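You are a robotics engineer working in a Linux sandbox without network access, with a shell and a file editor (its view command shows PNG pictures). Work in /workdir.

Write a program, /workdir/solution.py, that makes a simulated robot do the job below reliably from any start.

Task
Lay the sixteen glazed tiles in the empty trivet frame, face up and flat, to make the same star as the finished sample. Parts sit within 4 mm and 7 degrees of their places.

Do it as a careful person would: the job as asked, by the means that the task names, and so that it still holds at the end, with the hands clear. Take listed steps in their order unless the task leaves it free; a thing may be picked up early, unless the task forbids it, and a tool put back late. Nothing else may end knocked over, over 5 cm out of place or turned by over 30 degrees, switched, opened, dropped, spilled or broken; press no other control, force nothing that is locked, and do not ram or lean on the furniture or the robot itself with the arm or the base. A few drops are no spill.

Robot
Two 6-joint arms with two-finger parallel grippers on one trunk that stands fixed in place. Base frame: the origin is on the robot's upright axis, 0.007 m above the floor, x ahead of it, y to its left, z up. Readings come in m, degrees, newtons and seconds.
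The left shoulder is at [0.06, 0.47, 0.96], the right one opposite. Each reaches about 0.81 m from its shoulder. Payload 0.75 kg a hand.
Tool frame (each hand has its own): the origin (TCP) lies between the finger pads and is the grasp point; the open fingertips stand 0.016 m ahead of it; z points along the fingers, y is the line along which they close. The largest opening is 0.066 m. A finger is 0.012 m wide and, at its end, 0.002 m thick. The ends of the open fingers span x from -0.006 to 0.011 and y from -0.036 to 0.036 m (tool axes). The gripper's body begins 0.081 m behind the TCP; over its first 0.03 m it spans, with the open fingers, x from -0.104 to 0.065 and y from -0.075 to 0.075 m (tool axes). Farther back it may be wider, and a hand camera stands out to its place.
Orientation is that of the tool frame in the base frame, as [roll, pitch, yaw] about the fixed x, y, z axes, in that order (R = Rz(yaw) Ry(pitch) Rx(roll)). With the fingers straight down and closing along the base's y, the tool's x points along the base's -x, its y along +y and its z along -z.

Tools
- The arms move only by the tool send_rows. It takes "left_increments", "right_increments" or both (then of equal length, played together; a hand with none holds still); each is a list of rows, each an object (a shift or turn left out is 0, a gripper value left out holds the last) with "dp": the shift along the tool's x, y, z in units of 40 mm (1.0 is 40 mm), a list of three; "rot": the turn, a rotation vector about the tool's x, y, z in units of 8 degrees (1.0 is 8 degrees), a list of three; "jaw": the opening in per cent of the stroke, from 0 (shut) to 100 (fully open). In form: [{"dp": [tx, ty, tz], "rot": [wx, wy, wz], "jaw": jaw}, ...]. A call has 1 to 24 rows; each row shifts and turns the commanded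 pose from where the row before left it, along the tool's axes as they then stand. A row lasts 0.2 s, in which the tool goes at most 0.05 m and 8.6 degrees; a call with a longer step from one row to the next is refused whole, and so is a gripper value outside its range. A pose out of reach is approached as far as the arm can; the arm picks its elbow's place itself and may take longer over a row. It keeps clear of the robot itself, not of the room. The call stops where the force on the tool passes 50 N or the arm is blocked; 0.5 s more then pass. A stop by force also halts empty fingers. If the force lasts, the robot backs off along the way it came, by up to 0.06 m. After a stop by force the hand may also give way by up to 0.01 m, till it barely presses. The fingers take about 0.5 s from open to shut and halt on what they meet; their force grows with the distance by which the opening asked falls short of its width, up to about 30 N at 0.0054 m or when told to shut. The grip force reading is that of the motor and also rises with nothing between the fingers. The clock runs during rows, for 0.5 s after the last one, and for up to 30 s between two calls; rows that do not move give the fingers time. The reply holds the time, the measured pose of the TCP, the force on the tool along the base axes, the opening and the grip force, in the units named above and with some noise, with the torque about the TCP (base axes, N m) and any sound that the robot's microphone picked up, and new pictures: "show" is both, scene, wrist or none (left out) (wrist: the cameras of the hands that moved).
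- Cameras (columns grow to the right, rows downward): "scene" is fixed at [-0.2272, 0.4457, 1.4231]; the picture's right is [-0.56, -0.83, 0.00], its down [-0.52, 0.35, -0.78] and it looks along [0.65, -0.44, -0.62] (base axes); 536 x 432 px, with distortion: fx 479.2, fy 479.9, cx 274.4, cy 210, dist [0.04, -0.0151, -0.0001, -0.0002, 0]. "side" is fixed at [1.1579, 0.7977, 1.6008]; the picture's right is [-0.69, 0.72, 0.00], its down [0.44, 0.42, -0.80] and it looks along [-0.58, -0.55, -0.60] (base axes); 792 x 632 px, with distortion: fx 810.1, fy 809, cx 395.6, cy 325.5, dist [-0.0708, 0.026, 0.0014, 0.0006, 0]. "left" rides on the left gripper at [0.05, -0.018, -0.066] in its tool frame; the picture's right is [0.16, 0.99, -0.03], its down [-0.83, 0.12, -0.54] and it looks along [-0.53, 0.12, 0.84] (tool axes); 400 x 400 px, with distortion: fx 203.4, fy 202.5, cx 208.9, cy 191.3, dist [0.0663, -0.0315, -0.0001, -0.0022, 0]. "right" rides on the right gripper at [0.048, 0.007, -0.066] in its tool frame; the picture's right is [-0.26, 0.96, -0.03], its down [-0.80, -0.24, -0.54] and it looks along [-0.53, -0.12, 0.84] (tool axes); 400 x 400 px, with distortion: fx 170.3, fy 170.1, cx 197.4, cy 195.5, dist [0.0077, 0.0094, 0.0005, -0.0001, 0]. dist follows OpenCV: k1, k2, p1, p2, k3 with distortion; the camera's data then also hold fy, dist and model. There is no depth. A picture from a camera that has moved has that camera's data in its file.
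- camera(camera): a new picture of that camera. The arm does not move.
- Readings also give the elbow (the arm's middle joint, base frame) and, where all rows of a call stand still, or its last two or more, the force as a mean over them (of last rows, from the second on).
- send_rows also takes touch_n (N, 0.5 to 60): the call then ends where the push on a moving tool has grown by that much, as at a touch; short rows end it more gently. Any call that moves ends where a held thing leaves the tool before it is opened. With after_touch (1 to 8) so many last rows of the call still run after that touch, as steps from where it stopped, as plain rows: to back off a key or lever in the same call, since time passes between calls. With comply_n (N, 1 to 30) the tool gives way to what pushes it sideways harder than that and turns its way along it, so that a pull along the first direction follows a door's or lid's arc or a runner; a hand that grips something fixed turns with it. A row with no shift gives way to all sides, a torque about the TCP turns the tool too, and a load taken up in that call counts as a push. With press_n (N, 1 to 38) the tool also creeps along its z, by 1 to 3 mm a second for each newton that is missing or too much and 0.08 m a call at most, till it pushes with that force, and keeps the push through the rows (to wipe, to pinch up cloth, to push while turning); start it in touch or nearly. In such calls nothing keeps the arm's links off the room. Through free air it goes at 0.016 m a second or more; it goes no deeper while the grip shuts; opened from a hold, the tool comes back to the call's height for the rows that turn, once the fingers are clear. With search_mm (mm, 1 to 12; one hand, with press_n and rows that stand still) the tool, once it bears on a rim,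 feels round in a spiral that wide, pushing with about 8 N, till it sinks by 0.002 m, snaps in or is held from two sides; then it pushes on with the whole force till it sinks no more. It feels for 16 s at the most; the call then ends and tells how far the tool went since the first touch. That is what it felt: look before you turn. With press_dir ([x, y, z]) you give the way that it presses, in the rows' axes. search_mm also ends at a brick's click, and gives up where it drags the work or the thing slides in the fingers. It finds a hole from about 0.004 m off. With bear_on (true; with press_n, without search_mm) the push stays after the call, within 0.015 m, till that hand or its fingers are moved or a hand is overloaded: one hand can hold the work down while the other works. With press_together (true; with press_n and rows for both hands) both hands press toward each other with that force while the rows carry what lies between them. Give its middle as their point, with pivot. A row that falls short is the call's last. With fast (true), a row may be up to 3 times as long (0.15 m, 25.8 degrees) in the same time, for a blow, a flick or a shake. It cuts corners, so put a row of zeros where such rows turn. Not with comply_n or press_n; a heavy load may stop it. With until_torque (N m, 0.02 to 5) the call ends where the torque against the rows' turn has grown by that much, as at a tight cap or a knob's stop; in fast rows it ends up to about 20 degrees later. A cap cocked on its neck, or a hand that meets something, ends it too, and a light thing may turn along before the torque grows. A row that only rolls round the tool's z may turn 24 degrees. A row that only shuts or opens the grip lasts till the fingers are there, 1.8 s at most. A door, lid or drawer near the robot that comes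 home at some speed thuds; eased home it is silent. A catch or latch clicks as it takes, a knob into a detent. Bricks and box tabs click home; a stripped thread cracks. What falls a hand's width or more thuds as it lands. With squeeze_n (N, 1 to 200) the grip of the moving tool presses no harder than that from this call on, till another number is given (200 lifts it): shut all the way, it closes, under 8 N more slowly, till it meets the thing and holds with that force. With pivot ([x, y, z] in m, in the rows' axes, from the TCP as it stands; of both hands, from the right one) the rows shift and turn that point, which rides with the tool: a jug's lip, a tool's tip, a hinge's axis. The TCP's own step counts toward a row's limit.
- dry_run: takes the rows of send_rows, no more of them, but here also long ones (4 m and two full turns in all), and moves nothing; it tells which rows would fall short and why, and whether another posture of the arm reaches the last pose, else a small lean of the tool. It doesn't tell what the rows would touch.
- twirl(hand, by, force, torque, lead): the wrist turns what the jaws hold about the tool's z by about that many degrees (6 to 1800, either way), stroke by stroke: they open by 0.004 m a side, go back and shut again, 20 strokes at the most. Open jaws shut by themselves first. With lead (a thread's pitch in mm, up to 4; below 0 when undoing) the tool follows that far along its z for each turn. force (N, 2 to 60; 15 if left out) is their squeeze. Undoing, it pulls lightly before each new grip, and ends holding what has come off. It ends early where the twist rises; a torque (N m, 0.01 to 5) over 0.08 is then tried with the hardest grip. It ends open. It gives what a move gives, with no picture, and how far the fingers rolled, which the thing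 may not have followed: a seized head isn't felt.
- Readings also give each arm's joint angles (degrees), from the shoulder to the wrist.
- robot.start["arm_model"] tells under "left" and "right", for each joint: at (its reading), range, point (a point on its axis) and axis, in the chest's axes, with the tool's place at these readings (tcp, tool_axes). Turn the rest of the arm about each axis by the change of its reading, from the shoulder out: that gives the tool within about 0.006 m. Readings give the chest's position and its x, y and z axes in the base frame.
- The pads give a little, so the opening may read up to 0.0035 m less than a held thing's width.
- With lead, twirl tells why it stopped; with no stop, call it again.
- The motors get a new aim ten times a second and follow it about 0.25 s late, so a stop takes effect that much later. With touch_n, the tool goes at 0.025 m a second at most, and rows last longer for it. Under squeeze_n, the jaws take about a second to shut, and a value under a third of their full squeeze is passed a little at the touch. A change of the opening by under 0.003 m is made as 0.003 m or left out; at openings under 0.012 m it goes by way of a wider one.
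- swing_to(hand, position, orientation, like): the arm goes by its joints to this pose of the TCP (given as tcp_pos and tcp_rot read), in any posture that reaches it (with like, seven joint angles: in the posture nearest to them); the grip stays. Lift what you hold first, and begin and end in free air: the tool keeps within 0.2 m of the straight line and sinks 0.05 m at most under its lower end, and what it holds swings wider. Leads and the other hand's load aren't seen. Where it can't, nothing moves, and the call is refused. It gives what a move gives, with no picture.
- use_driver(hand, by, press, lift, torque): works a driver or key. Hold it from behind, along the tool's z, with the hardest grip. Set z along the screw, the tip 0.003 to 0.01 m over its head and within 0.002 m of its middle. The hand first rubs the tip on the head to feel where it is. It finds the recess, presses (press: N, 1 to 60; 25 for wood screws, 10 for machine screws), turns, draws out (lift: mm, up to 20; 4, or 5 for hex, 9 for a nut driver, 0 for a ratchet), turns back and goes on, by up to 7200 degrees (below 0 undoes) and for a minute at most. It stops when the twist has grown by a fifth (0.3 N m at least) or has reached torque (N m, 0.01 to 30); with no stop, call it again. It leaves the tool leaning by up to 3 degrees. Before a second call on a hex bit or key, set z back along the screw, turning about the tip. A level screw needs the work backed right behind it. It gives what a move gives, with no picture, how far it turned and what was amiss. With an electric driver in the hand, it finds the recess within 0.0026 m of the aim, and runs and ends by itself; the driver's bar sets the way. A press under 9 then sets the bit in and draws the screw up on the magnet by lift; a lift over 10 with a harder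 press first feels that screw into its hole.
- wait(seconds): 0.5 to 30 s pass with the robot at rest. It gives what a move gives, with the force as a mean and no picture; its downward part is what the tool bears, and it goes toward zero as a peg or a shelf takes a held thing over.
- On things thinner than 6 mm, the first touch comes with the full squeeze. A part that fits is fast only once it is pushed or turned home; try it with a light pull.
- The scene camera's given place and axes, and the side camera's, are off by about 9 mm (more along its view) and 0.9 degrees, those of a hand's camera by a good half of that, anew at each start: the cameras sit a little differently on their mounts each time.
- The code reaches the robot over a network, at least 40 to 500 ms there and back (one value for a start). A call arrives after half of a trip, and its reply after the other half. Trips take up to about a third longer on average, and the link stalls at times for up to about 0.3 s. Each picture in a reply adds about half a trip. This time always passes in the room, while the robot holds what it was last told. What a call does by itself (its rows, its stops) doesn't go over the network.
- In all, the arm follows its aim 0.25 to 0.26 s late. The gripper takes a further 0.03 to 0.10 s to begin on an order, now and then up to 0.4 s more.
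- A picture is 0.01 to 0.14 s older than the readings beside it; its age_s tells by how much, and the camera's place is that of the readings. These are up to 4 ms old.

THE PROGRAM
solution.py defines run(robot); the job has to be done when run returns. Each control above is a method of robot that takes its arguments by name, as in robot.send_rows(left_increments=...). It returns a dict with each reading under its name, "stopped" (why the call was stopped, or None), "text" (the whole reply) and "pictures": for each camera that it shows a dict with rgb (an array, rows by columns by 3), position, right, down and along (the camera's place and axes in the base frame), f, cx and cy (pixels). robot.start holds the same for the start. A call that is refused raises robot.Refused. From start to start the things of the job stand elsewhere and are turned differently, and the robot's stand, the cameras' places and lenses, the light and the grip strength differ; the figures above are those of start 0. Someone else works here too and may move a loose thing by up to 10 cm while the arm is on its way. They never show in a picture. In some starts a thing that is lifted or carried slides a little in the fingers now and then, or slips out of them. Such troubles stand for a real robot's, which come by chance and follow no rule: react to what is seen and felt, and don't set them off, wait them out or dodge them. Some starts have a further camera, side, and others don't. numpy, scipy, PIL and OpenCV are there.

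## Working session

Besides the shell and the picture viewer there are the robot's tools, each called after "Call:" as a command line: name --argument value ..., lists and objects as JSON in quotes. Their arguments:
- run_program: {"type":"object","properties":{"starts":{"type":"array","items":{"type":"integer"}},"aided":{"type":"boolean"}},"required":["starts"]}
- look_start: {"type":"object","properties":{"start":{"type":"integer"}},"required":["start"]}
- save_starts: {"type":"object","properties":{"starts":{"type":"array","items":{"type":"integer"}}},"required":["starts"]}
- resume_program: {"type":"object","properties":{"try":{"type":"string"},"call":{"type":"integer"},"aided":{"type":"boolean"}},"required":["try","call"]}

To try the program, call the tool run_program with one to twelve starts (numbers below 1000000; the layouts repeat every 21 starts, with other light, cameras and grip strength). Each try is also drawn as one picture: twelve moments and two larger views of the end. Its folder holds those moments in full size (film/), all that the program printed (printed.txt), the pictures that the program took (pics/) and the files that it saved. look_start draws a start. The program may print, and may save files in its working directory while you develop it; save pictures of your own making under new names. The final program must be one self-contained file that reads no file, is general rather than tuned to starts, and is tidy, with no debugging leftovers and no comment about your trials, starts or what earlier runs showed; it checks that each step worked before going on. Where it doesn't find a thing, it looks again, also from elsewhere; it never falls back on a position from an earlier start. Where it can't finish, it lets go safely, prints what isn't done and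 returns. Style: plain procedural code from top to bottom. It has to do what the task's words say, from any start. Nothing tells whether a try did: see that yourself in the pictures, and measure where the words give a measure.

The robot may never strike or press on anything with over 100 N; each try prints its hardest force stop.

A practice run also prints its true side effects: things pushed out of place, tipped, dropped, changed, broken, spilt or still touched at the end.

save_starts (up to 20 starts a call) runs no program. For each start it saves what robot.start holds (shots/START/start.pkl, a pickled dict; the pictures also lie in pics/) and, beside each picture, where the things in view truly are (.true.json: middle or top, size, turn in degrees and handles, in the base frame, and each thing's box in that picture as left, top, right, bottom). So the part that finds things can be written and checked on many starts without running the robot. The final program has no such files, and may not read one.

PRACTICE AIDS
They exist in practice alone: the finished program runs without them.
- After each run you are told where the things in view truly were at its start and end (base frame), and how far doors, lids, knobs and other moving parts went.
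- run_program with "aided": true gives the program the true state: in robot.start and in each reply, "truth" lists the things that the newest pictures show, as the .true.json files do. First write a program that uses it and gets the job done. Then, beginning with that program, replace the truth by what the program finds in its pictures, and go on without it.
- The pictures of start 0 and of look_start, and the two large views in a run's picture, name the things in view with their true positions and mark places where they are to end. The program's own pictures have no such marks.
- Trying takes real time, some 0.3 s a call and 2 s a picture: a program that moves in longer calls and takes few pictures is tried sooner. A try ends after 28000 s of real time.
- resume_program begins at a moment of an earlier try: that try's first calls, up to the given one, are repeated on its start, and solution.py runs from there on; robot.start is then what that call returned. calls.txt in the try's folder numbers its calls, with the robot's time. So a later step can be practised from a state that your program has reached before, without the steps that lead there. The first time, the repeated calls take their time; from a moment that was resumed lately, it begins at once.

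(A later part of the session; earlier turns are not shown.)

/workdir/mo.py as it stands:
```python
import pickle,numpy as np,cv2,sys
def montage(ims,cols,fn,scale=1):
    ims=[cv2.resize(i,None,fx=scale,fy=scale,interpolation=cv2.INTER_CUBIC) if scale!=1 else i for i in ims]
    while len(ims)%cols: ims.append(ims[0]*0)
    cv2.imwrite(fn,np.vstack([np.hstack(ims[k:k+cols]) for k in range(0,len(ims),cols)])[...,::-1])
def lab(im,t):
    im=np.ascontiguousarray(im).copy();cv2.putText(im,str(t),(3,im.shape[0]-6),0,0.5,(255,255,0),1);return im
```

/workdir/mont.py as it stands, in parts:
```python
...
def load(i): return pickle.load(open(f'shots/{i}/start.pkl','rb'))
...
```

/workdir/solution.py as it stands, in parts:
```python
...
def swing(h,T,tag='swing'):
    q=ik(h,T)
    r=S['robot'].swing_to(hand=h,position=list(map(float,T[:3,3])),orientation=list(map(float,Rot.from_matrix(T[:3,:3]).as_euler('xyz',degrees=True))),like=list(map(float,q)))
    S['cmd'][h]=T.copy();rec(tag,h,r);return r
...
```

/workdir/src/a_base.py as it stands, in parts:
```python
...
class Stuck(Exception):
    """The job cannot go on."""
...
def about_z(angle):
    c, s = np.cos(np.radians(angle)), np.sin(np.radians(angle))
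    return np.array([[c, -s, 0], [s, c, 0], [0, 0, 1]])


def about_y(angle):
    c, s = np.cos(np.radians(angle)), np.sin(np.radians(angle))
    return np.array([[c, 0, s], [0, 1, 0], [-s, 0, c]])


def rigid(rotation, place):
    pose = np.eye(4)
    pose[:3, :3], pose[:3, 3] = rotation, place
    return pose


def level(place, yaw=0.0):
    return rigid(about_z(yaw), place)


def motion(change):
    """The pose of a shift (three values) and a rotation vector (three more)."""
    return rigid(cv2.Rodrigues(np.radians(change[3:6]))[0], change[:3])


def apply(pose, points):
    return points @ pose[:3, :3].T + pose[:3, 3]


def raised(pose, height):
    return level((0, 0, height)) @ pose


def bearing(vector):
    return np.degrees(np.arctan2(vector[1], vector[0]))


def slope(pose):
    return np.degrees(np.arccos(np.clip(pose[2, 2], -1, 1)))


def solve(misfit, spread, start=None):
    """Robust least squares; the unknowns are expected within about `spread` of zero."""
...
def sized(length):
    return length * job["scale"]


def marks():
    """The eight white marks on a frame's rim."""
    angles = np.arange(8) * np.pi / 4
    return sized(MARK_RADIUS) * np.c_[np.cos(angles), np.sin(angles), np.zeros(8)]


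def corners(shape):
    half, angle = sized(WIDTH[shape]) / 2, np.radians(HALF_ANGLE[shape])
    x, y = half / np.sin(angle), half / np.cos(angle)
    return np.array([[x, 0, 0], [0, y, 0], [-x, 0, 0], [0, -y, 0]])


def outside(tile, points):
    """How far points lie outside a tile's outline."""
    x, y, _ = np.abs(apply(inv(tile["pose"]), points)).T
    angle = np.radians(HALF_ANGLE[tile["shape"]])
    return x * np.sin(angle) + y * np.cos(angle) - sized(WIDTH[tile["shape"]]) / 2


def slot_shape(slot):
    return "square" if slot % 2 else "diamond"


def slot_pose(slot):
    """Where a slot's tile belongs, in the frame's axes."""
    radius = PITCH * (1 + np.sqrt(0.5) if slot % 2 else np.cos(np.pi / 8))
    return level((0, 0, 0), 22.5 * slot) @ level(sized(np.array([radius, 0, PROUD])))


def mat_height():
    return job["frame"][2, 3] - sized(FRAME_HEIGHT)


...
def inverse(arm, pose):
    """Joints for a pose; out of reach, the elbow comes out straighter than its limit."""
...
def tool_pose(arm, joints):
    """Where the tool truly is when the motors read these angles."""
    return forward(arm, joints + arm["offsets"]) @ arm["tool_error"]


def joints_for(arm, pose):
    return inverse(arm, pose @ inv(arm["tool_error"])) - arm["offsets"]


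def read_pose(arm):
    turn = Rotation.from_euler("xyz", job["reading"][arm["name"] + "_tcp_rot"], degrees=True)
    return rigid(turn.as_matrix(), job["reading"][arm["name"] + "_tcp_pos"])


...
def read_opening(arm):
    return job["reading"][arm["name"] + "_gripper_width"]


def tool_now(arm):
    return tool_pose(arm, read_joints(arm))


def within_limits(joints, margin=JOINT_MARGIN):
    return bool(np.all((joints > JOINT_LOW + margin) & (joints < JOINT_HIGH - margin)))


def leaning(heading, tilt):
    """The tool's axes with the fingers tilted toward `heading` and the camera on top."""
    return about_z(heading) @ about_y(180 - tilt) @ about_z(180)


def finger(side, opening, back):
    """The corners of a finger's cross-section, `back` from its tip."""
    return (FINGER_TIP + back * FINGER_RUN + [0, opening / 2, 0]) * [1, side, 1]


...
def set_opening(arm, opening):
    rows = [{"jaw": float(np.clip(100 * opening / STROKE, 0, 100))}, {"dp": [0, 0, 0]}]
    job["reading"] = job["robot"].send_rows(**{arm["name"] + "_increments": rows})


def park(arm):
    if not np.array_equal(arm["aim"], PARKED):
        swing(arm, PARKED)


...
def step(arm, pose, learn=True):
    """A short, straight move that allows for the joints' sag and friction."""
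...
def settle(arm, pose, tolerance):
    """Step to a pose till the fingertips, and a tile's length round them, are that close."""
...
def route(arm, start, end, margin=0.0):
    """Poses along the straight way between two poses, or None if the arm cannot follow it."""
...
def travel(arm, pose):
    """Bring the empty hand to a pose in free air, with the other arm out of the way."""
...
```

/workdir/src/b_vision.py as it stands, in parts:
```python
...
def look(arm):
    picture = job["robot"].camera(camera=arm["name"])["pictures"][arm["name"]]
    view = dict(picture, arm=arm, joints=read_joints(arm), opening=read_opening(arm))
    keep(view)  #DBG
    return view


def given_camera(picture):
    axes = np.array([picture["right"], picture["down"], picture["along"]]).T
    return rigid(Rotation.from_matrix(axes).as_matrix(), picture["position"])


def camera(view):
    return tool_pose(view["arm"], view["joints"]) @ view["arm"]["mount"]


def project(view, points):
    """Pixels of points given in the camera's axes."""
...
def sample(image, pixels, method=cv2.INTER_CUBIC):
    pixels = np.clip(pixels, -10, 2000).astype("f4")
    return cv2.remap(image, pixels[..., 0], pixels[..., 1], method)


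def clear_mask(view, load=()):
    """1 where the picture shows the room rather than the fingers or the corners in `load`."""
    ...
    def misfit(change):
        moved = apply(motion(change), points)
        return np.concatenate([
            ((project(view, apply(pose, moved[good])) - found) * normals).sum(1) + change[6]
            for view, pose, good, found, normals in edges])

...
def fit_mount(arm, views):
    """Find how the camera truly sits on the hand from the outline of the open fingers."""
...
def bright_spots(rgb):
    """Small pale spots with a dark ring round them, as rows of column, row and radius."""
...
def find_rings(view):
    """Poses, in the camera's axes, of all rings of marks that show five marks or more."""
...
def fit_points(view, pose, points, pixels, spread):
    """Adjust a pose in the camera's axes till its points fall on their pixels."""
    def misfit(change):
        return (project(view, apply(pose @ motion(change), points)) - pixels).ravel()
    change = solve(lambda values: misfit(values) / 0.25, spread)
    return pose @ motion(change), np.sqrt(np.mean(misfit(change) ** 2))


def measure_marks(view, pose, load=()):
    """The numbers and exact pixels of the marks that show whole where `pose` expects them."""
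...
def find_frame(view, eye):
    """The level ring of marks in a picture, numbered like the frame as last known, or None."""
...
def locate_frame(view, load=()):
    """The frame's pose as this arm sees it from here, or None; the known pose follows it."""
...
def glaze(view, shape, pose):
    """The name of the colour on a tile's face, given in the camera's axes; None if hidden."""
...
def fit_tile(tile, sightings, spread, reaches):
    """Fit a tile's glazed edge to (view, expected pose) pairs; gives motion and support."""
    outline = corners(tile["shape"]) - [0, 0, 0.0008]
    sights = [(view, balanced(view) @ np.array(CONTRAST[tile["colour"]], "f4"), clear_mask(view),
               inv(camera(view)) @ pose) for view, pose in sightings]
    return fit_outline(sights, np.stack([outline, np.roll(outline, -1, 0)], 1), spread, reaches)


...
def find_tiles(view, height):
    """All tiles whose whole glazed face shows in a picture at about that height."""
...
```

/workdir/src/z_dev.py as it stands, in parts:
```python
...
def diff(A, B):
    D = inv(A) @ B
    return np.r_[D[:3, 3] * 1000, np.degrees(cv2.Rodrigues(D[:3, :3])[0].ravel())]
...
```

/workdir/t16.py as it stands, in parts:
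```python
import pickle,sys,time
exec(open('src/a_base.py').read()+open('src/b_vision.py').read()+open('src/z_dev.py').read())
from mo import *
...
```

```bash
cd /workdir && cat > src/c_survey.py <<'E'
# ---------------------------------------------------------------------------- first look round

def look_at(arm, point, distance, turn, tilt):
    """A picture of a point, with the hand turned inward of the arm's line by `turn`."""
    toward = (point - arm["shoulder"]) * [1, 1, 0]
    axes = leaning(bearing(toward) - arm["side"] * turn, tilt)
    sight = apply(arm["mount"], distance * np.array([0, -0.25, 0.97]))
    pose = rigid(axes, point - axes @ sight)
    for _ in range(25):
        if within_limits(joints_for(arm, raised(pose, 0.02))) and body_clearance(pose) > 0.02:
            travel(arm, pose)
            return look(arm)
        pose[:3, 3] -= 0.01 * toward / norm(toward)
    return None


def take_views(arm, plans):
    """Pictures of points ahead of the frame's middle and to this arm's side of it."""
    for ahead, aside, *stance in plans:
        view = look_at(arm, job["frame"][:3, 3] + [ahead, arm["side"] * aside, 0], *stance)
        if view:
            yield view


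def get_ready(robot):
    job.update(robot=robot, reading=robot.start, scale=1.0, sample=None, arms=[], pattern=[],
               loose=[], laid={}, frame=level((0.48, 0, 0.78)))
    for name, side in (("left", 1), ("right", -1)):
        arm = {"name": name, "side": side, "shoulder": SHOULDER * [1, side, 1], "aim": None,
               "offsets": np.zeros(6), "tool_error": np.eye(4), "lag": JOINT_LAG.copy()}
        arm["mount"] = inv(read_pose(arm)) @ given_camera(robot.start["pictures"][name])
        job["arms"].append(arm)
    for arm in job["arms"]:
        pose = read_pose(arm)
        swing(arm, inverse(arm, raised(pose, max(1.1 - pose[2, 3], 0))))
        park(arm)
        set_opening(arm, STROKE)


def search_frame():
    """Look round from above, starting where the frame is expected, till it is found."""
    for ahead, aside in ((0, 0), (-0.1, 0.12), (0.1, 0.12), (0, 0.25)):
        for arm in job["arms"]:
            for view in take_views(arm, [(ahead, aside, 0.34, -20, 25)]):
                pose = find_frame(view, camera(view))
                if pose is not None:
                    return level(pose[:3, 3], bearing(pose[:, 0]))
    raise Stuck("the empty frame is nowhere to be seen")


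def calibrate(views):
    """Fit both arms' joint errors, the frame's pose and the scale to the marks in many views."""
    seen = []
    for view in views:
        pose = find_frame(view, camera(view))
        if pose is not None:
            seen.append((view, *measure_marks(view, inv(camera(view)) @ pose)))
    seen = [entry for entry in seen if len(entry[1]) >= 4]
    first = job["frame"]

    def errors(values):
        job["frame"] = first @ level(values[:3], values[3])
        job["scale"] = 1 + values[4]
        for arm, own in zip(job["arms"], values[5:].reshape(2, 12)):
            arm["offsets"], arm["tool_error"] = own[:6], motion(own[6:])
        return [project(view, apply(inv(camera(view)) @ job["frame"], marks()[numbers])) - pixels
                for view, numbers, pixels in seen]

    spread = [0.05, 0.05, 0.05, 10, 0.06] + 2 * ([2, 1, 1, 3, 3, 3] + [0.0007] * 3 + [0.3] * 3)
    values = None
    for noise in (8, 2, 0.6):
        values = solve(lambda trial: np.concatenate(errors(trial)).ravel() / noise, spread, values)
    dbg("calib", values[:5] * [1000, 1000, 1000, 1, 100], values[5:].reshape(2, 12) * ([1] * 6 + [1000] * 3 + [1] * 3), [(len(e), round(float(np.sqrt((e ** 2).mean())), 2)) for e in errors(values)])  #DBG
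    agreeing = Counter(entry[0]["arm"]["name"] for entry, error in zip(seen, errors(values))
                       if np.abs(error).mean() < 0.8)
    return all(agreeing[arm["name"]] >= 6 for arm in job["arms"])


def measure_grey(arm, views):
    """How the grey mat round the frame comes out in this arm's camera."""
    ring = np.vstack([1.55 * marks() @ about_z(angle) for angle in range(0, 45, 3)])
    colours = []
    for view in views:
        pixels = project(view, apply(inv(camera(view)) @ job["frame"], ring))[None]
        seen = sample(clear_mask(view), pixels, cv2.INTER_NEAREST) > 0
        colours += list(sample(cv2.blur(view["rgb"], (5, 5)), pixels)[seen] / 255.0)
    colours = np.array(colours)
    typical = norm(colours - np.median(colours, 0), axis=1).argsort()[:len(colours) // 2]
    arm["grey"] = np.median(colours[typical], 0) ** 2.2


FRAME_VIEWS = [(0, 0, 0.3, -20, 25), (0, 0, 0.18, -15, 38), (0, 0, 0.2, -60, 15),
               (0, 0.1, 0.26, -50, 30), (0, 0, 0.2, 60, 32), (0, 0, 0.17, 15, 12),
               (0, 0, 0.23, 20, 40)]
TILE_VIEWS = [(0.06, 0.17, 0.26, 45, 25), (0.05, 0.24, 0.25, 15, 20), (-0.07, 0.2, 0.25, 20, 12)]
WIDE_VIEWS = [(-0.17, 0.05, 0.27, 20, 15), (-0.12, 0.3, 0.33, -20, 10), (0.03, 0.36, 0.33, -25, 15),
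              (0.2, 0.27, 0.33, -15, 30), (0.08, 0, 0.27, -20, 30)]


def survey():
    """Find the frame, calibrate both arms on it and note the loose tiles."""
    for _ in range(3):
        job["frame"], views = search_frame(), {}
        for arm in job["arms"]:
            views[arm["name"]] = list(take_views(arm, FRAME_VIEWS + TILE_VIEWS))
            fit_mount(arm, views[arm["name"]])
        if calibrate(sum(views.values(), [])):
            for arm in job["arms"]:
                measure_grey(arm, views[arm["name"]])
                for view in views[arm["name"]][-len(TILE_VIEWS):]:
                    note_tiles(view)
            return
    raise Stuck("the views of the frame do not agree")


def note_tiles(view):
    """Enter the tiles in a picture in the list of loose ones, and return them."""
    tiles = [tile for tile in find_tiles(view, mat_height() + sized(THICKNESS))
             if norm((tile["pose"] - job["frame"])[:2, 3]) > sized(FRAME_RADIUS)]
    job["loose"] = tiles + [old for old in job["loose"] if all(
        norm((old["pose"] - tile["pose"])[:2, 3]) > 0.025 for tile in tiles)]
    return tiles


def read_sample():
    """Find the finished sample on its stand and read the colour in each of its slots."""
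    for plan, arm in product([(0.25, 0, 0.4, -30, 70), (0.25, 0.1, 0.45, -15, 62),
                              (0.25, -0.1, 0.42, -20, 75)], job["arms"]):
        view = look_at(arm, job["frame"][:3, 3] + [plan[0], arm["side"] * plan[1], 0.06], *plan[2:])
        for ring in find_rings(view) if view else []:
            pose = camera(view) @ ring
            if slope(pose) < 16:
                continue
            turn = bearing(job["frame"][:, 0]) - bearing(-pose[:, 2]) + bearing(pose[2])
            ring = ring @ level((0, 0, 0), 45 * round(turn / 45))
            pattern = [glaze(view, slot_shape(slot), ring @ slot_pose(slot)) for slot in range(16)]
            dbg("sample", pose[:3, 3] - job["frame"][:3, 3], pose[:3, 2], pattern)  #DBG
            if all(pattern):
                job.update(sample=pose, pattern=pattern)
                return
    raise Stuck("the sample's pattern cannot be read")


E
cat > src/d_plan.py <<'E'
# ---------------------------------------------------------------------------- choosing moves

TILTS = (12, 18, 24, 30, 34, 38)
# A square at the edge of reach may be set down inward and askew by this much, then pushed home.
SHORTFALLS = [(0, 0)] + list(product((0.003, 0.012, 0.022, 0.035), (0, 5, -5)))


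def bench():
    """Level axes on the mat under the sample's middle, with x pointing away from the robot."""
    return level([*job["sample"][:2, 3], mat_height()], bearing(-job["sample"][:, 2]))


def body_clearance(pose):
    """The gap between the gripper's body and the work, the sample or the robot's platform."""
    points = apply(pose, BODY)
    gaps = [points[:, 2] - job["frame"][2, 3] - PROUD,
            np.maximum(points[:, 0] - 0.18, points[:, 2] - 0.84)]
    if job["sample"] is not None:
        x, y, z = apply(inv(bench()), np.vstack([points, apply(pose, PINCH)])).T
        gaps.append(np.max([-x - 0.09 + 0.4 * z, np.abs(y) - 0.135, z - 0.26], 0))
    return min(gap.min() for gap in gaps)


def strain(arm, pose):
    """How awkward a pose near the table is for an arm: infinite where it cannot be taken."""
    joints = joints_for(arm, pose)
    if not (within_limits(joints) and within_limits(joints_for(arm, raised(pose, 0.04)))):
        return np.inf
    gap = body_clearance(pose)
    if gap < 0.005:
        return np.inf
    return (20 / (joints[2] - 11)) ** 2 + (12 / joints[4]) ** 2 + (0.01 / gap) ** 2


def grips(shape):
    """Tool poses, in a tile's axes, that pinch the upper half of two opposite sides."""
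    angle = HALF_ANGLE[shape]
    for tilt, heading in product(TILTS, (angle, -angle, 180 + angle, 180 - angle)):
        axes = leaning(heading, tilt)
        lowest = (FINGER_TIP @ axes.T)[:, 2].min()
        yield rigid(axes, [*-(axes @ PINCH)[:2], -GRIP_DEPTH - lowest])


def symmetries(shape):
    return [level((0, 0, 0), yaw) for yaw in range(0, 360, 90 if shape == "square" else 180)]


def open_width(tile):
    return sized(WIDTH[tile["shape"]]) + 0.01


def free_gap(points, ignored):
    """The least distance from these points to the frame or a loose tile, seen from above."""
    gaps = [outside(tile, points) for tile in job["loose"] if tile is not ignored]
    gaps.append(norm(points[:, :2] - job["frame"][:2, 3], axis=1) - sized(FRAME_RADIUS))
    return np.min(gaps)


def pick_costs(arm, tile, ignored=None):
    """For each grip, the cost of taking or leaving a tile where it lies."""
    tips = np.vstack([finger(side, open_width(tile), back)
                      for side, back in product((1, -1), (0, 0.01))])
    costs = []
    for grip in grips(tile["shape"]):
        pose = tile["pose"] @ grip
        cost = strain(arm, pose)
        if cost < np.inf:
            cost += 1500 * max(0.004 - free_gap(apply(pose, tips), ignored or tile), 0)
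        costs.append(cost)
    return costs


def slot_options(arm, slot):
    """For each grip, the ways to set a tile into a slot, as (cost, pose in the frame's axes)."""
    shape, options = slot_shape(slot), []
    for grip in grips(shape):
        options.append([])
        for symmetry in symmetries(shape):
            for inward, askew in SHORTFALLS if shape == "square" else SHORTFALLS[:1]:
                target = slot_pose(slot) @ level((-inward, 0, 0), askew) @ symmetry
                cost = strain(arm, job["frame"] @ target @ grip)
                if cost < np.inf:
                    options[-1].append((cost + (2 + 100 * inward if inward else 0), target))
                    break
    return options


def carrying(pose, grip):
    """The tool's pose when a tile that belongs at `pose` hangs just clear of everything."""
    top = job["frame"][2, 3] + sized(PROUD + THICKNESS) + 0.012
    return level([*pose[:2, 3], top], bearing(pose[:, 0])) @ grip


def best_move(arm, tile, picks, options):
    """The cheapest way for an arm to bring a tile to one of the targets, or None."""
    moves = [(first + second, grip, target)
             for grip, first, targets in zip(grips(tile["shape"]), picks, options)
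             for second, target in targets if first + second < np.inf]
    for cost, grip, target in sorted(moves, key=lambda move: move[0]):
        if route(arm, carrying(tile["pose"], grip), carrying(job["frame"] @ target, grip), 1.0):
            return {"cost": cost, "arm": arm, "tile": tile, "grip": grip, "target": target}
    return None


def cheapest(moves):
    return min(filter(None, moves), key=lambda move: move["cost"], default=None)


def relay_move(tile, options):
    """A move to a free spot before the frame, from which an arm can reach the tile's slot."""
    moves = []
    for aside in (0, 0.09, -0.09, 0.18, -0.18):
        spot = job["frame"][:3, 3] + bench()[:3, :3] @ [-0.2, aside, 0]
        for yaw in range(0, 180, 15):
            pose = level([*spot[:2], mat_height() + sized(THICKNESS)], yaw)
            if free_gap(apply(pose, corners(tile["shape"])), tile) < 0.02:
                continue
            moved = dict(tile, pose=pose)
            onward = cheapest(best_move(arm, moved, pick_costs(arm, moved, tile), targets)
                              for arm, targets in zip(job["arms"], options))
            for arm, symmetry in product(job["arms"] if onward else [], symmetries(tile["shape"])):
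                costs = pick_costs(arm, dict(tile, pose=pose @ symmetry), tile)
                target = inv(job["frame"]) @ pose @ symmetry
                moves.append(best_move(arm, tile, pick_costs(arm, tile),
                                       [[(cost + onward["cost"], target)] for cost in costs]))
        if cheapest(moves):
            break
    return cheapest(moves)


def kind(tile):
    return tile["shape"], tile["colour"]


def slot_kind(slot):
    return slot_shape(slot), job["pattern"][slot]


def open_slots():
    return [slot for slot in range(16) if slot not in job["laid"]]


def next_move():
    """Share the loose tiles out among the open slots and choose what to do first.

    Squares go first, the hardest to reach before the others; the diamonds follow side by side.
    """
    slots, tiles, arms = open_slots(), job["loose"], job["arms"]
    options = [[slot_options(arm, slot) for arm in arms] for slot in slots]
    picks = [[pick_costs(arm, tile) for arm in arms] for tile in tiles]
    costs, moves = np.full((len(slots), len(tiles)), 1000.0), {}
    for row, column in np.ndindex(costs.shape):
        if kind(tiles[column]) == slot_kind(slots[row]):
            move = cheapest(map(best_move, arms, [tiles[column]] * 2, picks[column], options[row]))
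            moves[row, column], costs[row, column] = move, move["cost"] if move else 12

    def urgency(pair):
        slot = slots[pair[0]]
        if slot % 2:
            return 100 + min([cost for own in options[pair[0]] for ways in own for cost, _ in ways],
                             default=0)
        beside = sum((slot + turn) % 16 in job["laid"] for turn in (2, -2))
        return 20 * (beside > 0) - costs[pair]

    pairs = [pair for pair in zip(*linear_sum_assignment(costs)) if pair in moves]
    for row, column in sorted(pairs, key=urgency, reverse=True):
        if moves[row, column]:
            return dict(moves[row, column], slot=slots[row])
        move = relay_move(tiles[column], options[row])
        if move:
            return dict(move, slot=None)
    return None


E
cat > src/e_act.py <<'E'
# ---------------------------------------------------------------------------- handling tiles

def glide(arm, pose):
    """Move along the straight way to a pose; False if the arm cannot follow it."""
    poses = route(arm, tool_now(arm), pose)
    for waypoint in poses or []:
        step(arm, waypoint)
    return poses is not None


def holding(arm, tile):
    return abs(read_opening(arm) - sized(WIDTH[tile["shape"]])) < 0.005


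def see_grip(view, tile, grip):
    """The tool's pose in the held tile's axes, as a picture shows it, or None."""
    expected = tool_pose(view["arm"], view["joints"]) @ inv(grip)
    change, support = fit_tile(tile, [(view, expected)], (0.003, 0.003, 0.0005, 2, 2, 2),
                               (8, 4, 2, 1.5))
    dbg("  held", diff(np.eye(4), change), support, job["swell"], job["rms"])  #DBG
    return inv(change) @ grip if support > 0.6 else None


def pick(arm, tile, grip):
    travel(arm, raised(tile["pose"] @ grip, 0.04))
    set_opening(arm, open_width(tile))
    job["loose"] = [other for other in job["loose"] if other is not tile]
    near = [other for other in note_tiles(look(arm)) if kind(other) == kind(tile)
            and norm((other["pose"] - tile["pose"])[:2, 3]) < 0.012]
    if not near:
        dbg("  not there")  #DBG
        return None
    pose = min((near[0]["pose"] @ symmetry for symmetry in symmetries(tile["shape"])),
               key=lambda option: norm(option - tile["pose"]))
    dbg("  tile", diff(tile["pose"], pose), near[0]["support"], near[0]["swell"], near[0]["rms"])  #DBG
    settle(arm, raised(pose @ grip, GRIP_DEPTH + 0.005), 0.0015)
    for depth in (0.008, 0.012, 0.016):  #DBG
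        step(arm, raised(pose @ grip, -depth), learn=False)  #DBG
        dbg("  touch", (apply(tool_now(arm), FINGER_TIP)[:, 2].min() - mat_height()) * 1000, "tilt", 180 - slope(grip), "r", norm((pose[:3, 3] - arm["shoulder"])[:2]), job["reading"][arm["name"] + "_contact_force"])  #DBG
    step(arm, raised(pose @ grip, 0.004), learn=False)  #DBG
    settle(arm, pose @ grip, 0.0007)
    set_opening(arm, 0)
    dbg("  shut", diff(pose @ grip, tool_now(arm)), read_opening(arm) * 1000, sized(WIDTH[tile["shape"]]) * 1000, job["reading"][arm["name"] + "_gripper_force"])  #DBG
    job["loose"] = [other for other in job["loose"] if other is not near[0]]
    step(arm, carrying(pose, grip))
    return see_grip(look(arm), tile, grip) if holding(arm, tile) else None


def release(arm, tile):
    set_opening(arm, sized(WIDTH[tile["shape"]]) + 0.005)
    step(arm, raised(tool_now(arm), 0.04))


def lay(arm, tile, grip, target, slot):
    if not glide(arm, carrying(job["frame"] @ target, grip)):
        raise Stuck("no way")
    if slot is None:
        step(arm, job["frame"] @ target @ grip, learn=False)
        release(arm, tile)
        note_tiles(look(arm))
        return
    view = look(arm)
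    grip = see_grip(view, tile, grip) if holding(arm, tile) else None
    if grip is None:
        dbg("  LOST", read_opening(arm))  #DBG
        release(arm, tile)
        return
    frame = locate_frame(view, [apply(inv(grip), corners(tile["shape"]))])
    goal = (job["frame"] if frame is None else frame) @ target
    settle(arm, raised(goal @ grip, sized(THICKNESS) + 0.002), 0.0006)
    dbg("  above", diff(goal, tool_now(arm) @ inv(grip)))  #DBG
    height = GRIP_DEPTH + 0.001 - (PROUD if slot % 2 else 0)
    step(arm, raised(goal @ grip, height), learn=False)
    dbg("  in", diff(raised(goal, height), tool_now(arm) @ inv(grip)))  #DBG
    see_grip(look(arm), tile, grip)  #DBG
    release(arm, tile)
    view = look(arm)
    frame = locate_frame(view)
    change, support = fit_tile(tile, [(view, (job["frame"] if frame is None else frame) @ target)], (0.002, 0.002, 0.0005, 2, 2, 3), (4, 2, 1.5))
    dbg("  LAID", diff(np.eye(4), change), support, job["swell"], job["rms"])  #DBG
    job["laid"][slot] = target @ change


def run(robot):
    get_ready(robot)
    survey()
    read_sample()
    dbg(Counter(map(kind, job["loose"])))  #DBG
    for _ in range(26):
        move = next_move()
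        if not move:
            break
        arm, tile = move["arm"], move["tile"]
        dbg("MOVE", arm["name"], kind(tile), "slot", move["slot"], "cost", move["cost"], "tilt", 180 - slope(move["grip"]))  #DBG
        grip = pick(arm, tile, move["grip"])
        if grip is None:
            release(arm, tile)
        else:
            lay(arm, tile, grip, move["target"], move["slot"])
    set_opening(job["arms"][0], STROKE)  #DBG
    list(take_views(job["arms"][0], FRAME_VIEWS[1:2]))  #DBG
    for arm in job["arms"]:
        park(arm)
E
cat > mk.sh <<'E'
#!/bin/bash
cd /workdir
if [ "$1" = final ]; then cat src/[a-y]_*.py | grep -v '#DBG' > solution.py; else cat src/[a-z]_*.py > solution.py; fi
cat src/[a-z]_*.py > dev.py
python3 -m py_compile solution.py && wc -l solution.py
E
chmod +x mk.sh && ./mk.sh && cat > t17.py <<'E'
from dev import *
import json,glob
import dev
for i in map(int,sys.argv[1:]):
    th=json.load(open(glob.glob(f'shots/{i}/pics/*side.true.json')[0]))['things'];fr=th[0]
    job.update(scale=fr['size'][0]/.25,frame=level([*fr['centre'][:2],fr['foot_top_z'][1]],fr['yaw']),laid={},arms=[dict(name=h,side=sd,shoulder=SHOULDER*[1,sd,1],offsets=np.zeros(6),tool_error=np.eye(4)) for h,sd in(('left',1),('right',-1))])
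    job['sample']=rigid(about_y(-65),job['frame'][:3,3]+[.28,0,.12])
    job['pattern']=['blue','red','white','green','blue','yellow','white','green']*2
    job['loose']=[dict(colour=t['name'].split()[0],shape=t['name'].split()[1],pose=level([*t['centre'][:2],t['foot_top_z'][1]],t['yaw'])) for t in th[1:]]
    s=pickle.load(open(f'shots/{i}/start.pkl','rb'));job['reading']=s
    for a in job['arms']: a['mount']=inv(read_pose(a))@given_camera(s['pictures'][a['name']])
    if i==int(sys.argv[1]):
        dev.travel=lambda arm,pose:print('   ',pose[:3,3]-job['frame'][:3,3],joints_for(arm,pose));dev.look=lambda a:1
        print(len(list(take_views(a,FRAME_VIEWS+TILE_VIEWS+WIDE_VIEWS))))
        for plan in [(0.25, 0, 0.4, -30, 70), (0.25, 0.1, 0.45, -15, 62),(0.25, -0.1, 0.42, -20, 75)]: look_at(a, job["frame"][:3, 3] + [plan[0], a["side"] * plan[1], 0.06], *plan[2:])
    o=[];t=time.time()
    while 1:
        m=next_move()
        if not m or len(o)>30: break
        job['loose']=[x for x in job['loose'] if x is not m['tile']]
        if m['slot'] is None: job['loose'].append(dict(m['tile'],pose=job['frame']@m['target']))
        else: job['laid'][m['slot']]=m['target']
        o.append('%s%s:%d/%.1f'%(m['arm']['name'][0],'*' if m['slot'] is None else m['slot'],180.1-slope(m['grip']),m['cost']))
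    print(i,len(job['loose']),' '.join(o),'%.0fs'%(time.time()-t))
E
python3 t17.py 0 7 11 12
```

```text
1055 solution.py
    [-0.05 -0.05  0.22] [  56.81   45.02   39.37  -10.25   72.75 -155.23]
    [-0.04 -0.04  0.09] [  57.75   45.22   69.1   -23.36   31.48 -144.06]
    [-0.07 -0.08  0.12] [  58.86   53.45   39.22  -13.81   81.31 -112.87]
    [-0.06 -0.11  0.17] [  60.51   38.36   61.54  -28.67   68.1  -109.03]
    [-0.01 -0.1   0.11] [ 39.17  58.05  36.86  31.46  77.37 101.15]
    [-0.04 -0.06  0.09] [ 51.34  60.01  31.54   3.53  76.97 162.79]
    [-0.02 -0.08  0.13] [ 44.4   39.27  72.05  31.25  36.52 131.25]
    [ 0.06 -0.22  0.18] [ 28.66  42.03  52.46  21.48  71.96 120.27]
    [ 0.04 -0.27  0.17] [ 30.29  27.24  78.2    7.74  55.81 157.69]
    [-0.06 -0.21  0.17] [ 42.82  23.64  82.06   5.21  63.33 155.12]
    [-0.16 -0.07  0.19] [ 60.28  33.36  62.59   6.29  70.36 155.08]
    [-0.1  -0.31  0.25] [  40.28    3.39   95.35   -3.47   71.85 -159.85]
    [ 0.02 -0.37  0.25] [  26.     14.9    80.44   -7.1    71.36 -151.59]
    [ 0.13 -0.3   0.24] [  28.81   33.45   56.96  -10.51   61.32 -158.6 ]
    [ 0.01 -0.06  0.18] [  52.98   50.23   37.78  -13.36   64.93 -152.49]
15
    [-0.01 -0.06  0.24] [ 64.24  38.15  69.43 -78.12  51.27 -83.1 ]
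    [-0.   -0.21  0.31] [  49.15    7.5    98.72  -61.58   29.77 -106.99]
    [-0.02 -0.04  0.23] [ 62.31  36.35  78.82 -98.71  36.73 -67.85]
0 0 r*:30/3.9 l3:18/2.8 l1:24/0.5 r15:30/0.7 r13:24/0.7 l5:12/0.4 r11:24/0.5 l7:12/0.3 l9:12/0.3 l12:12/0.3 l10:12/0.3 l8:12/0.3 l6:24/0.7 r14:34/1.2 l0:18/0.3 r*:24/1.0 l4:18/0.4 12s
7 1 r3:24/0.6 l5:24/0.4 r1:12/0.4 l7:24/0.6 l11:12/0.5 r15:12/0.3 l13:18/0.4 r9:24/0.4 l8:12/0.3 l10:12/0.4 r12:12/0.4 r14:12/0.3 r0:18/0.3 r6:24/0.5 8s
11 2 r1:38/4.3 l3:30/1.0 r15:34/1.2 l5:24/0.6 r11:24/0.4 l7:18/0.3 l9:18/0.4 l8:18/0.5 r10:30/0.9 r12:30/0.8 r14:30/0.6 l0:30/0.9 l2:30/0.8 44s
12 1 l5:38/5.8 r1:30/0.6 l7:24/0.6 l9:30/0.8 r15:24/0.5 r11:18/0.4 r13:18/0.3 r12:18/0.4 r14:18/0.4 r0:24/0.5 l10:30/0.7 l8:24/0.6 l*:24/3.0 r6:30/1.1 l*:38/5.4 r4:24/1.3 53s
```

Call:
run_program --starts '[7]' --aided true

```text
start 7: the program ran to its end; ended at 217 s after 218 calls; force stops 0; side effects: none; picture: runs/009_start7/film.png
truly, at the start (base frame, m): empty trivet frame middle [0.458, 0.0, 0.766], turned -84.0 degrees; green square tile middle [0.402, -0.264, 0.764], turned -20.0 degrees; red square tile middle [0.321, -0.221, 0.764], turned -171.0 degrees; green square tile middle [0.581, 0.234, 0.764], turned -163.0 degrees; yellow square tile middle [0.395, 0.172, 0.764], turned 5.0 degrees; green square tile middle [0.588, -0.18, 0.764], turned -152.0 degrees; red square tile middle [0.493, -0.186, 0.764], turned 111.0 degrees; green square tile middle [0.666, 0.234, 0.764], turned 6.0 degrees; yellow square tile middle [0.495, 0.23, 0.764], turned -11.0 degrees; blue diamond tile middle [0.439, 0.26, 0.764], turned 29.0 degrees; white diamond tile middle [0.478, -0.265, 0.764], turned 158.0 degrees;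 blue diamond tile middle [0.656, 0.126, 0.764], turned 158.0 degrees; white diamond tile middle [0.429, -0.167, 0.764], turned 26.0 degrees; blue diamond tile middle [0.548, -0.306, 0.764], turned -128.0 degrees; white diamond tile middle [0.486, 0.164, 0.764], turned 139.0 degrees; blue diamond tile middle [0.364, -0.138, 0.764], turned -10.0 degrees
truly, at the end (base frame, m): empty trivet frame middle [0.458, 0.0, 0.766], turned -84.0 degrees; green square tile middle [0.402, -0.264, 0.764], turned -20.0 degrees; red square tile middle [0.321, -0.221, 0.764], turned -171.0 degrees; green square tile middle [0.581, 0.234, 0.764], turned -163.0 degrees; yellow square tile middle [0.395, 0.172, 0.764], turned 5.0 degrees; green square tile middle [0.588, -0.18, 0.764], turned -152.0 degrees; red square tile middle [0.493, -0.186, 0.764], turned 111.0 degrees; green square tile middle [0.666, 0.234, 0.764], turned 6.0 degrees; yellow square tile middle [0.495, 0.23, 0.764], turned -11.0 degrees; blue diamond tile middle [0.439, 0.26, 0.764], turned 29.0 degrees; white diamond tile middle [0.478, -0.265, 0.764], turned 158.0 degrees; blue diamond tile middle [0.656, 0.126, 0.764], turned 158.0 degrees; white diamond tile middle [0.429, -0.167, 0.764], turned 26.0 degrees; blue diamond tile middle [0.548, -0.306, 0.764], turned -128.0 degrees; white diamond tile middle [0.486, 0.164, 0.764], turned 139.0 degrees; blue diamond tile middle [0.364, -0.138, 0.764], turned -10.0 degrees
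Traceback (most recent call last):
  File "solution.py", line 1050, in run
    try: real_run(Spy(robot))
         ~~~~~~~~^^^^^^^^^^^^
  File "solution.py", line 1001, in run
    survey()
    ~~~~~~^^
  File "solution.py", line 711, in survey
    raise Stuck("the views of the frame do not agree")
<run_path>.Stuck: the views of the frame do not agree

real 197 s, cpu 5 s, 63 views
```

```bash
cd /workdir && d=$(ls -d runs/* | tail -1) && wc -l $d/dbg.txt && head -70 $d/dbg.txt
```

```text
12 runs/009_start7/dbg.txt
[10|42] mount left [-0.93  3.37  0.47] 1.00 -0.13 0.16
[20|76] mount right [-4.99 -3.87 -2.58] 1.00 -0.04 0.14
[20|76] calib [ -4.92   8.2  -20.47  -0.34   5.66] [[-0.9  -0.14  0.11  1.14  1.55 -1.73 -0.71  0.09 -0.5   0.05 -0.04  0.02]
 [ 0.09 -0.25 -0.11  1.09 -0.26 -1.04 -0.42  0.11  0.04 -0.08 -0.1  -0.01]] [(8, 0.12), (6, 0.1), (7, 0.13), (7, 0.09), (6, 0.16), (5, 0.16), (6, 0.18), (7, 0.21), (6, 0.22), (7, 0.28)]
[31|113] mount left [ 0.24 -0.02 -0.08] 1.00 -0.09 0.14
[41|147] mount right [-0.03  0.03 -0.08] 1.00 -0.01 0.13
[41|147] calib [-0.   -0.1   0.99  0.03  5.01] [[-0.84  0.01 -0.06  1.13  1.63 -1.68 -0.96  0.25 -0.36  0.25 -0.06  0.02]
 [ 0.09 -0.05 -0.26  1.1  -0.19 -1.   -0.51  0.18 -0.26  0.06 -0.08 -0.01]] [(7, 0.18), (6, 0.18), (6, 0.18), (7, 0.17), (6, 0.17), (6, 0.25), (6, 0.13), (7, 0.09), (6, 0.23), (7, 0.22)]
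[52|184] mount left [0.07 0.02 0.  ] 1.00 -0.11 0.14
[62|218] mount right [-0.01  0.    0.01] 1.00 -0.03 0.13
[62|218] calib [ 2.95  1.1  -0.67 -0.02  5.13] [[-1.05  0.02 -0.1   1.09  1.57 -1.95 -0.62  0.13 -0.06  0.18 -0.1   0.02]
 [ 0.02  0.24 -0.71  1.02 -0.15 -1.03 -0.32  0.21 -0.14 -0.    0.01 -0.01]] [(7, 0.11), (6, 0.13), (6, 0.27), (7, 0.19), (6, 0.15), (6, 0.18), (6, 0.15), (7, 0.13), (5, 0.26), (7, 0.25)]
```

```bash
cd /workdir && cat > ld.py <<'E'
from dev import *
from mo import *
import glob,dev
def load(name):
    d=sorted(glob.glob('runs/*'+name+'*' if '_' not in name else 'runs/'+name))[-1]
    L=pickle.load(open(d+'/log.pkl','rb'));job.clear();job.update(L['job']);return L
def at(v):
    job.update(copy.deepcopy(v['state']))
def poly(im,v,P,col=(0,255,255),k=1):
    uv=project(v,apply(inv(camera(v)),P));cv2.polylines(im,[np.clip(np.round(((uv+0.5)*k-0.5)*16),-1e6,1e6).astype('i4')],True,col,1,cv2.LINE_AA,4)
if __name__=='__main__':
    L=load(sys.argv[1]);ix=eval('np.r_[%s]'%sys.argv[2]);cols=int(sys.argv[3]) if len(sys.argv)>3 else 4
    montage([lab(L['views'][i]['rgb'],'%d %s'%(i,L['views'][i]['tag'])) for i in ix],min(cols,len(ix)),'v/z.png',float(sys.argv[4]) if len(sys.argv)>4 else 1)
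E
python3 - <<'E'
from ld import *
L=load('009');print(L['start']['truth'][0])
ims=[]
for i,v in enumerate(L['views'][1:21],1):
    im=v['rgb'].copy();S=bright_spots(im)
    for u,w,r in S: cv2.circle(im,(int(u),int(w)),int(r*2+2),(0,255,255))
    ims.append(lab(im,(i,len(find_rings(v)))))
montage(ims,5,'v/z.png',0.75)
E
```

```text
{'name': 'empty trivet frame', 'centre': [0.458, 0.0, 0.766], 'size': [0.263, 0.263, 0.019], 'yaw': -84.0, 'tilt': 0, 'foot_top_z': [0.757, 0.776]}
```

View /workdir/v/z.png

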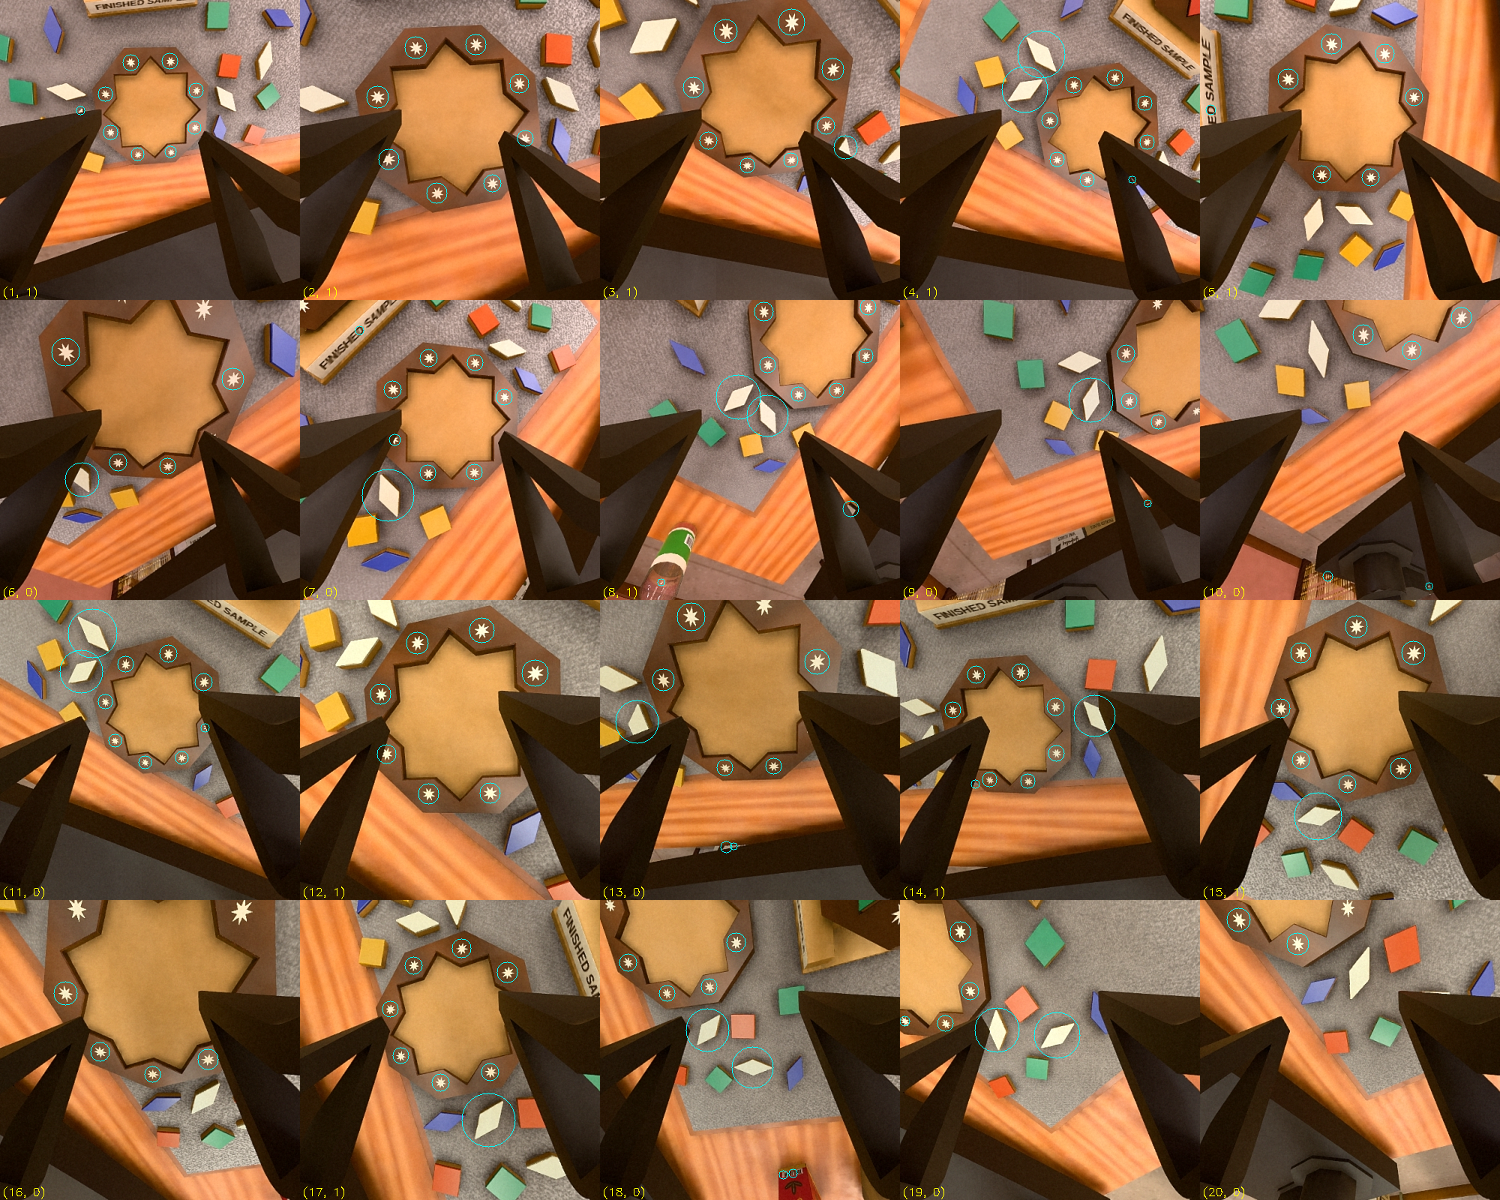

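```bash
cd /workdir && cat > ed.py <<'E'
import re
def sub(fn,old,new,n=1):
    p='/workdir/src/'+fn;s=open(p).read()
    assert s.count(old)==n,(fn,old,s.count(old))
    open(p,'w').write(s.replace(old,new))
def fun(fn,name,new):
    """replace top-level function `name` by text `new`"""
    p='/workdir/src/'+fn;s=open(p).read()
    m=re.search(r'^def %s\(.*?(?=^\n\n|\Z)'%name,s,re.S|re.M)
    assert m,name
    new=new.strip('\n')
    open(p,'w').write(s[:m.start()]+(new+'\n'+s[m.end():] if new else s[m.end()+2:]))
E
python3 - <<'E'
from ed import *
sub('b_vision.py','return pose @ motion(change), np.sqrt(np.mean(misfit(change) ** 2))','return pose @ motion(change), np.percentile(np.abs(misfit(change)), 75)')
fun('c_survey.py','calibrate','''
def calibrate(views):
    """Fit both arms' joint errors, the frame's pose and the scale to the marks in many views."""
    def errors(values):
        job["frame"] = first @ level(values[:3], values[3])
        job["scale"] = 1 + values[4]
        for arm, own in zip(job["arms"], values[5:].reshape(2, 12)):
            arm["offsets"], arm["tool_error"] = own[:6], motion(own[6:])
        return [project(view, apply(inv(camera(view)) @ job["frame"], marks()[numbers])) - pixels
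                for view, numbers, pixels in seen]

    spread = [0.05, 0.05, 0.05, 10, 0.06] + 2 * ([2, 1, 1, 3, 3, 3] + [0.0007] * 3 + [0.3] * 3)
    first, values = job["frame"], None
    poses = [find_frame(view, camera(view)) for view in views]
    rings = [None if pose is None else inv(camera(view)) @ pose for view, pose in zip(views, poses)]
    for noise in (8, 2, 0.4, 0.4):
        seen = [(view, *measure_marks(view, ring))
                for view, ring in zip(views, rings) if ring is not None]
        seen = [entry for entry in seen if entry[1]]
        if not seen:
            return False
        values = solve(lambda trial: np.concatenate(errors(trial)).ravel() / noise, spread, values)
        agreeing = Counter(entry[0]["arm"]["name"] for entry, error in zip(seen, errors(values))
                           if len(error) >= 3 and np.abs(error).mean() < 0.8)
        if noise < 8:
            rings = [inv(camera(view)) @ job["frame"] for view in views]
    dbg("calib", job["frame"][:3, 3] * 1000, values[4] * 100, *values[5:].reshape(2, 12) * ([1] * 6 + [1000] * 3 + [1] * 3), " ".join("%d:%.2f" % (len(e), np.sqrt((e ** 2).mean())) for e in errors(values)))  #DBG
    return all(agreeing[arm["name"]] >= 5 for arm in job["arms"])
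''')
sub('c_survey.py','(0, 0, 0.17, 15, 12)','(0, 0, 0.19, 15, 12)')
E
./mk.sh; python3 - <<'E'
from ld import *
L=load('009');DEV['echo']=True
for k in range(3):
    V=L['views'][1+21*k:21+21*k];at(V[0]);job['scale']=1
    for a in job['arms']: a['offsets']=np.zeros(6);a['tool_error']=np.eye(4)
    print(calibrate(V))
for a in job['arms']: measure_grey(a,[v for v in V if v['arm'] is a]);print(a['grey'])
ims=[];T=L['start']['truth'][1:];E=[]
for i,v in enumerate(V):
    t=time.time();ts=find_tiles(v,mat_height()+sized(THICKNESS));im=v['rgb'].copy()
    for x in ts:
        poly(im,v,apply(x['pose'],corners(x['shape'])));u=project(v,apply(inv(camera(v)),x['pose'][:3,3]));cv2.putText(im,x['colour'][0],(int(u[0])-4,int(u[1])+4),0,.5,(0,0,0),1)
        n=min(T,key=lambda t:norm(t['centre'][:2]-x['pose'][:2,3]));d=(x['pose'][:2,3]-n['centre'][:2])*1000
        if norm(d)<15:E.append((x['colour'],*d,x['swell'],x['rms'],x['misfit'],x['support'],*x['hsv']))
    ims.append(lab(im,'%d %.1fs'%(i,time.time()-t)))
for c in CONTRAST:
    A=np.array([e[1:] for e in E if e[0]==c]);print(c,len(A),A.mean(0),A.std(0))
montage(ims,5,'v/z.png',.8)
E
```

```text
1056 solution.py
[-1|0] calib [456.81   3.38 777.75] 5.44 [-0.9  -0.1   0.04  1.09  1.67 -1.8  -0.92 -0.03 -1.23  0.2  -0.03  0.02] [ 0.16 -0.24 -0.21  1.08 -0.26 -0.99 -0.75  0.24  0.16 -0.09 -0.05 -0.01] 8:0.11 6:0.07 7:0.11 7:0.13 6:0.21 4:0.34 6:0.21 5:0.15 3:0.12 3:0.10 6:0.13 6:0.11 5:0.22 7:0.28 6:0.15 3:0.18 7:0.32 4:0.27 2:0.46 2:0.23
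True
[-1|0] calib [456.65   3.04 777.33] 5.26 [-0.87 -0.02 -0.01  1.09  1.66 -1.8  -1.13  0.13 -0.95  0.24  0.06  0.02] [ 0.18 -0.25 -0.21  1.02 -0.23 -0.85 -1.26  0.35  0.66 -0.02 -0.06 -0.01] 7:0.14 6:0.18 6:0.18 7:0.18 6:0.20 4:0.23 6:0.25 4:0.19 3:0.25 2:0.20 6:0.13 5:0.23 4:0.31 7:0.28 6:0.28 3:0.27 7:0.23 4:0.30 2:0.46 1:0.59
True
[-1|0] calib [457.77   3.33 775.7 ] 5.31 [-0.96  0.1  -0.03  1.09  1.56 -1.86 -0.96  0.01 -0.17  0.2  -0.04  0.02] [ 0.13  0.09 -0.47  0.97 -0.22 -0.94 -1.36 -0.04  0.6  -0.11  0.08 -0.01] 7:0.12 6:0.15 6:0.20 7:0.23 6:0.24 4:0.50 6:0.18 4:0.20 3:0.20 2:0.11 6:0.17 6:0.28 4:0.65 7:0.19 6:0.36 3:0.28 7:0.27 4:0.11 2:0.42 1:0.11
True
[0.4  0.27 0.18]
[0.3  0.22 0.14]
red 14 [ 1.47  3.77 -0.32  0.16  0.11  1.   10.79  0.87  2.6 ] [0.38 0.69 0.16 0.03 0.09 0.   0.78 0.1  0.31]
yellow 12 [-1.54  2.02 -0.09  0.14  0.08  0.98 44.    0.89  2.49] [0.51 1.28 0.08 0.02 0.06 0.06 3.59 0.07 0.25]
green 18 [ -0.17   3.98  -0.33   0.22   0.12   0.99 161.98   0.81   1.86] [2.15 1.01 0.21 0.09 0.1  0.02 4.9  0.08 0.47]
blue 21 [ -0.39   2.84  -0.13   0.26   0.12   0.96 230.5    0.79   2.71] [2.01 1.09 0.46 0.08 0.07 0.05 7.4  0.14 0.38]
white 24 [  0.1    3.48   0.19   0.18   0.1    0.99 179.61   0.08   2.92] [1.9  0.69 0.12 0.05 0.06 0.03 1.85 0.09 0.41]
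```

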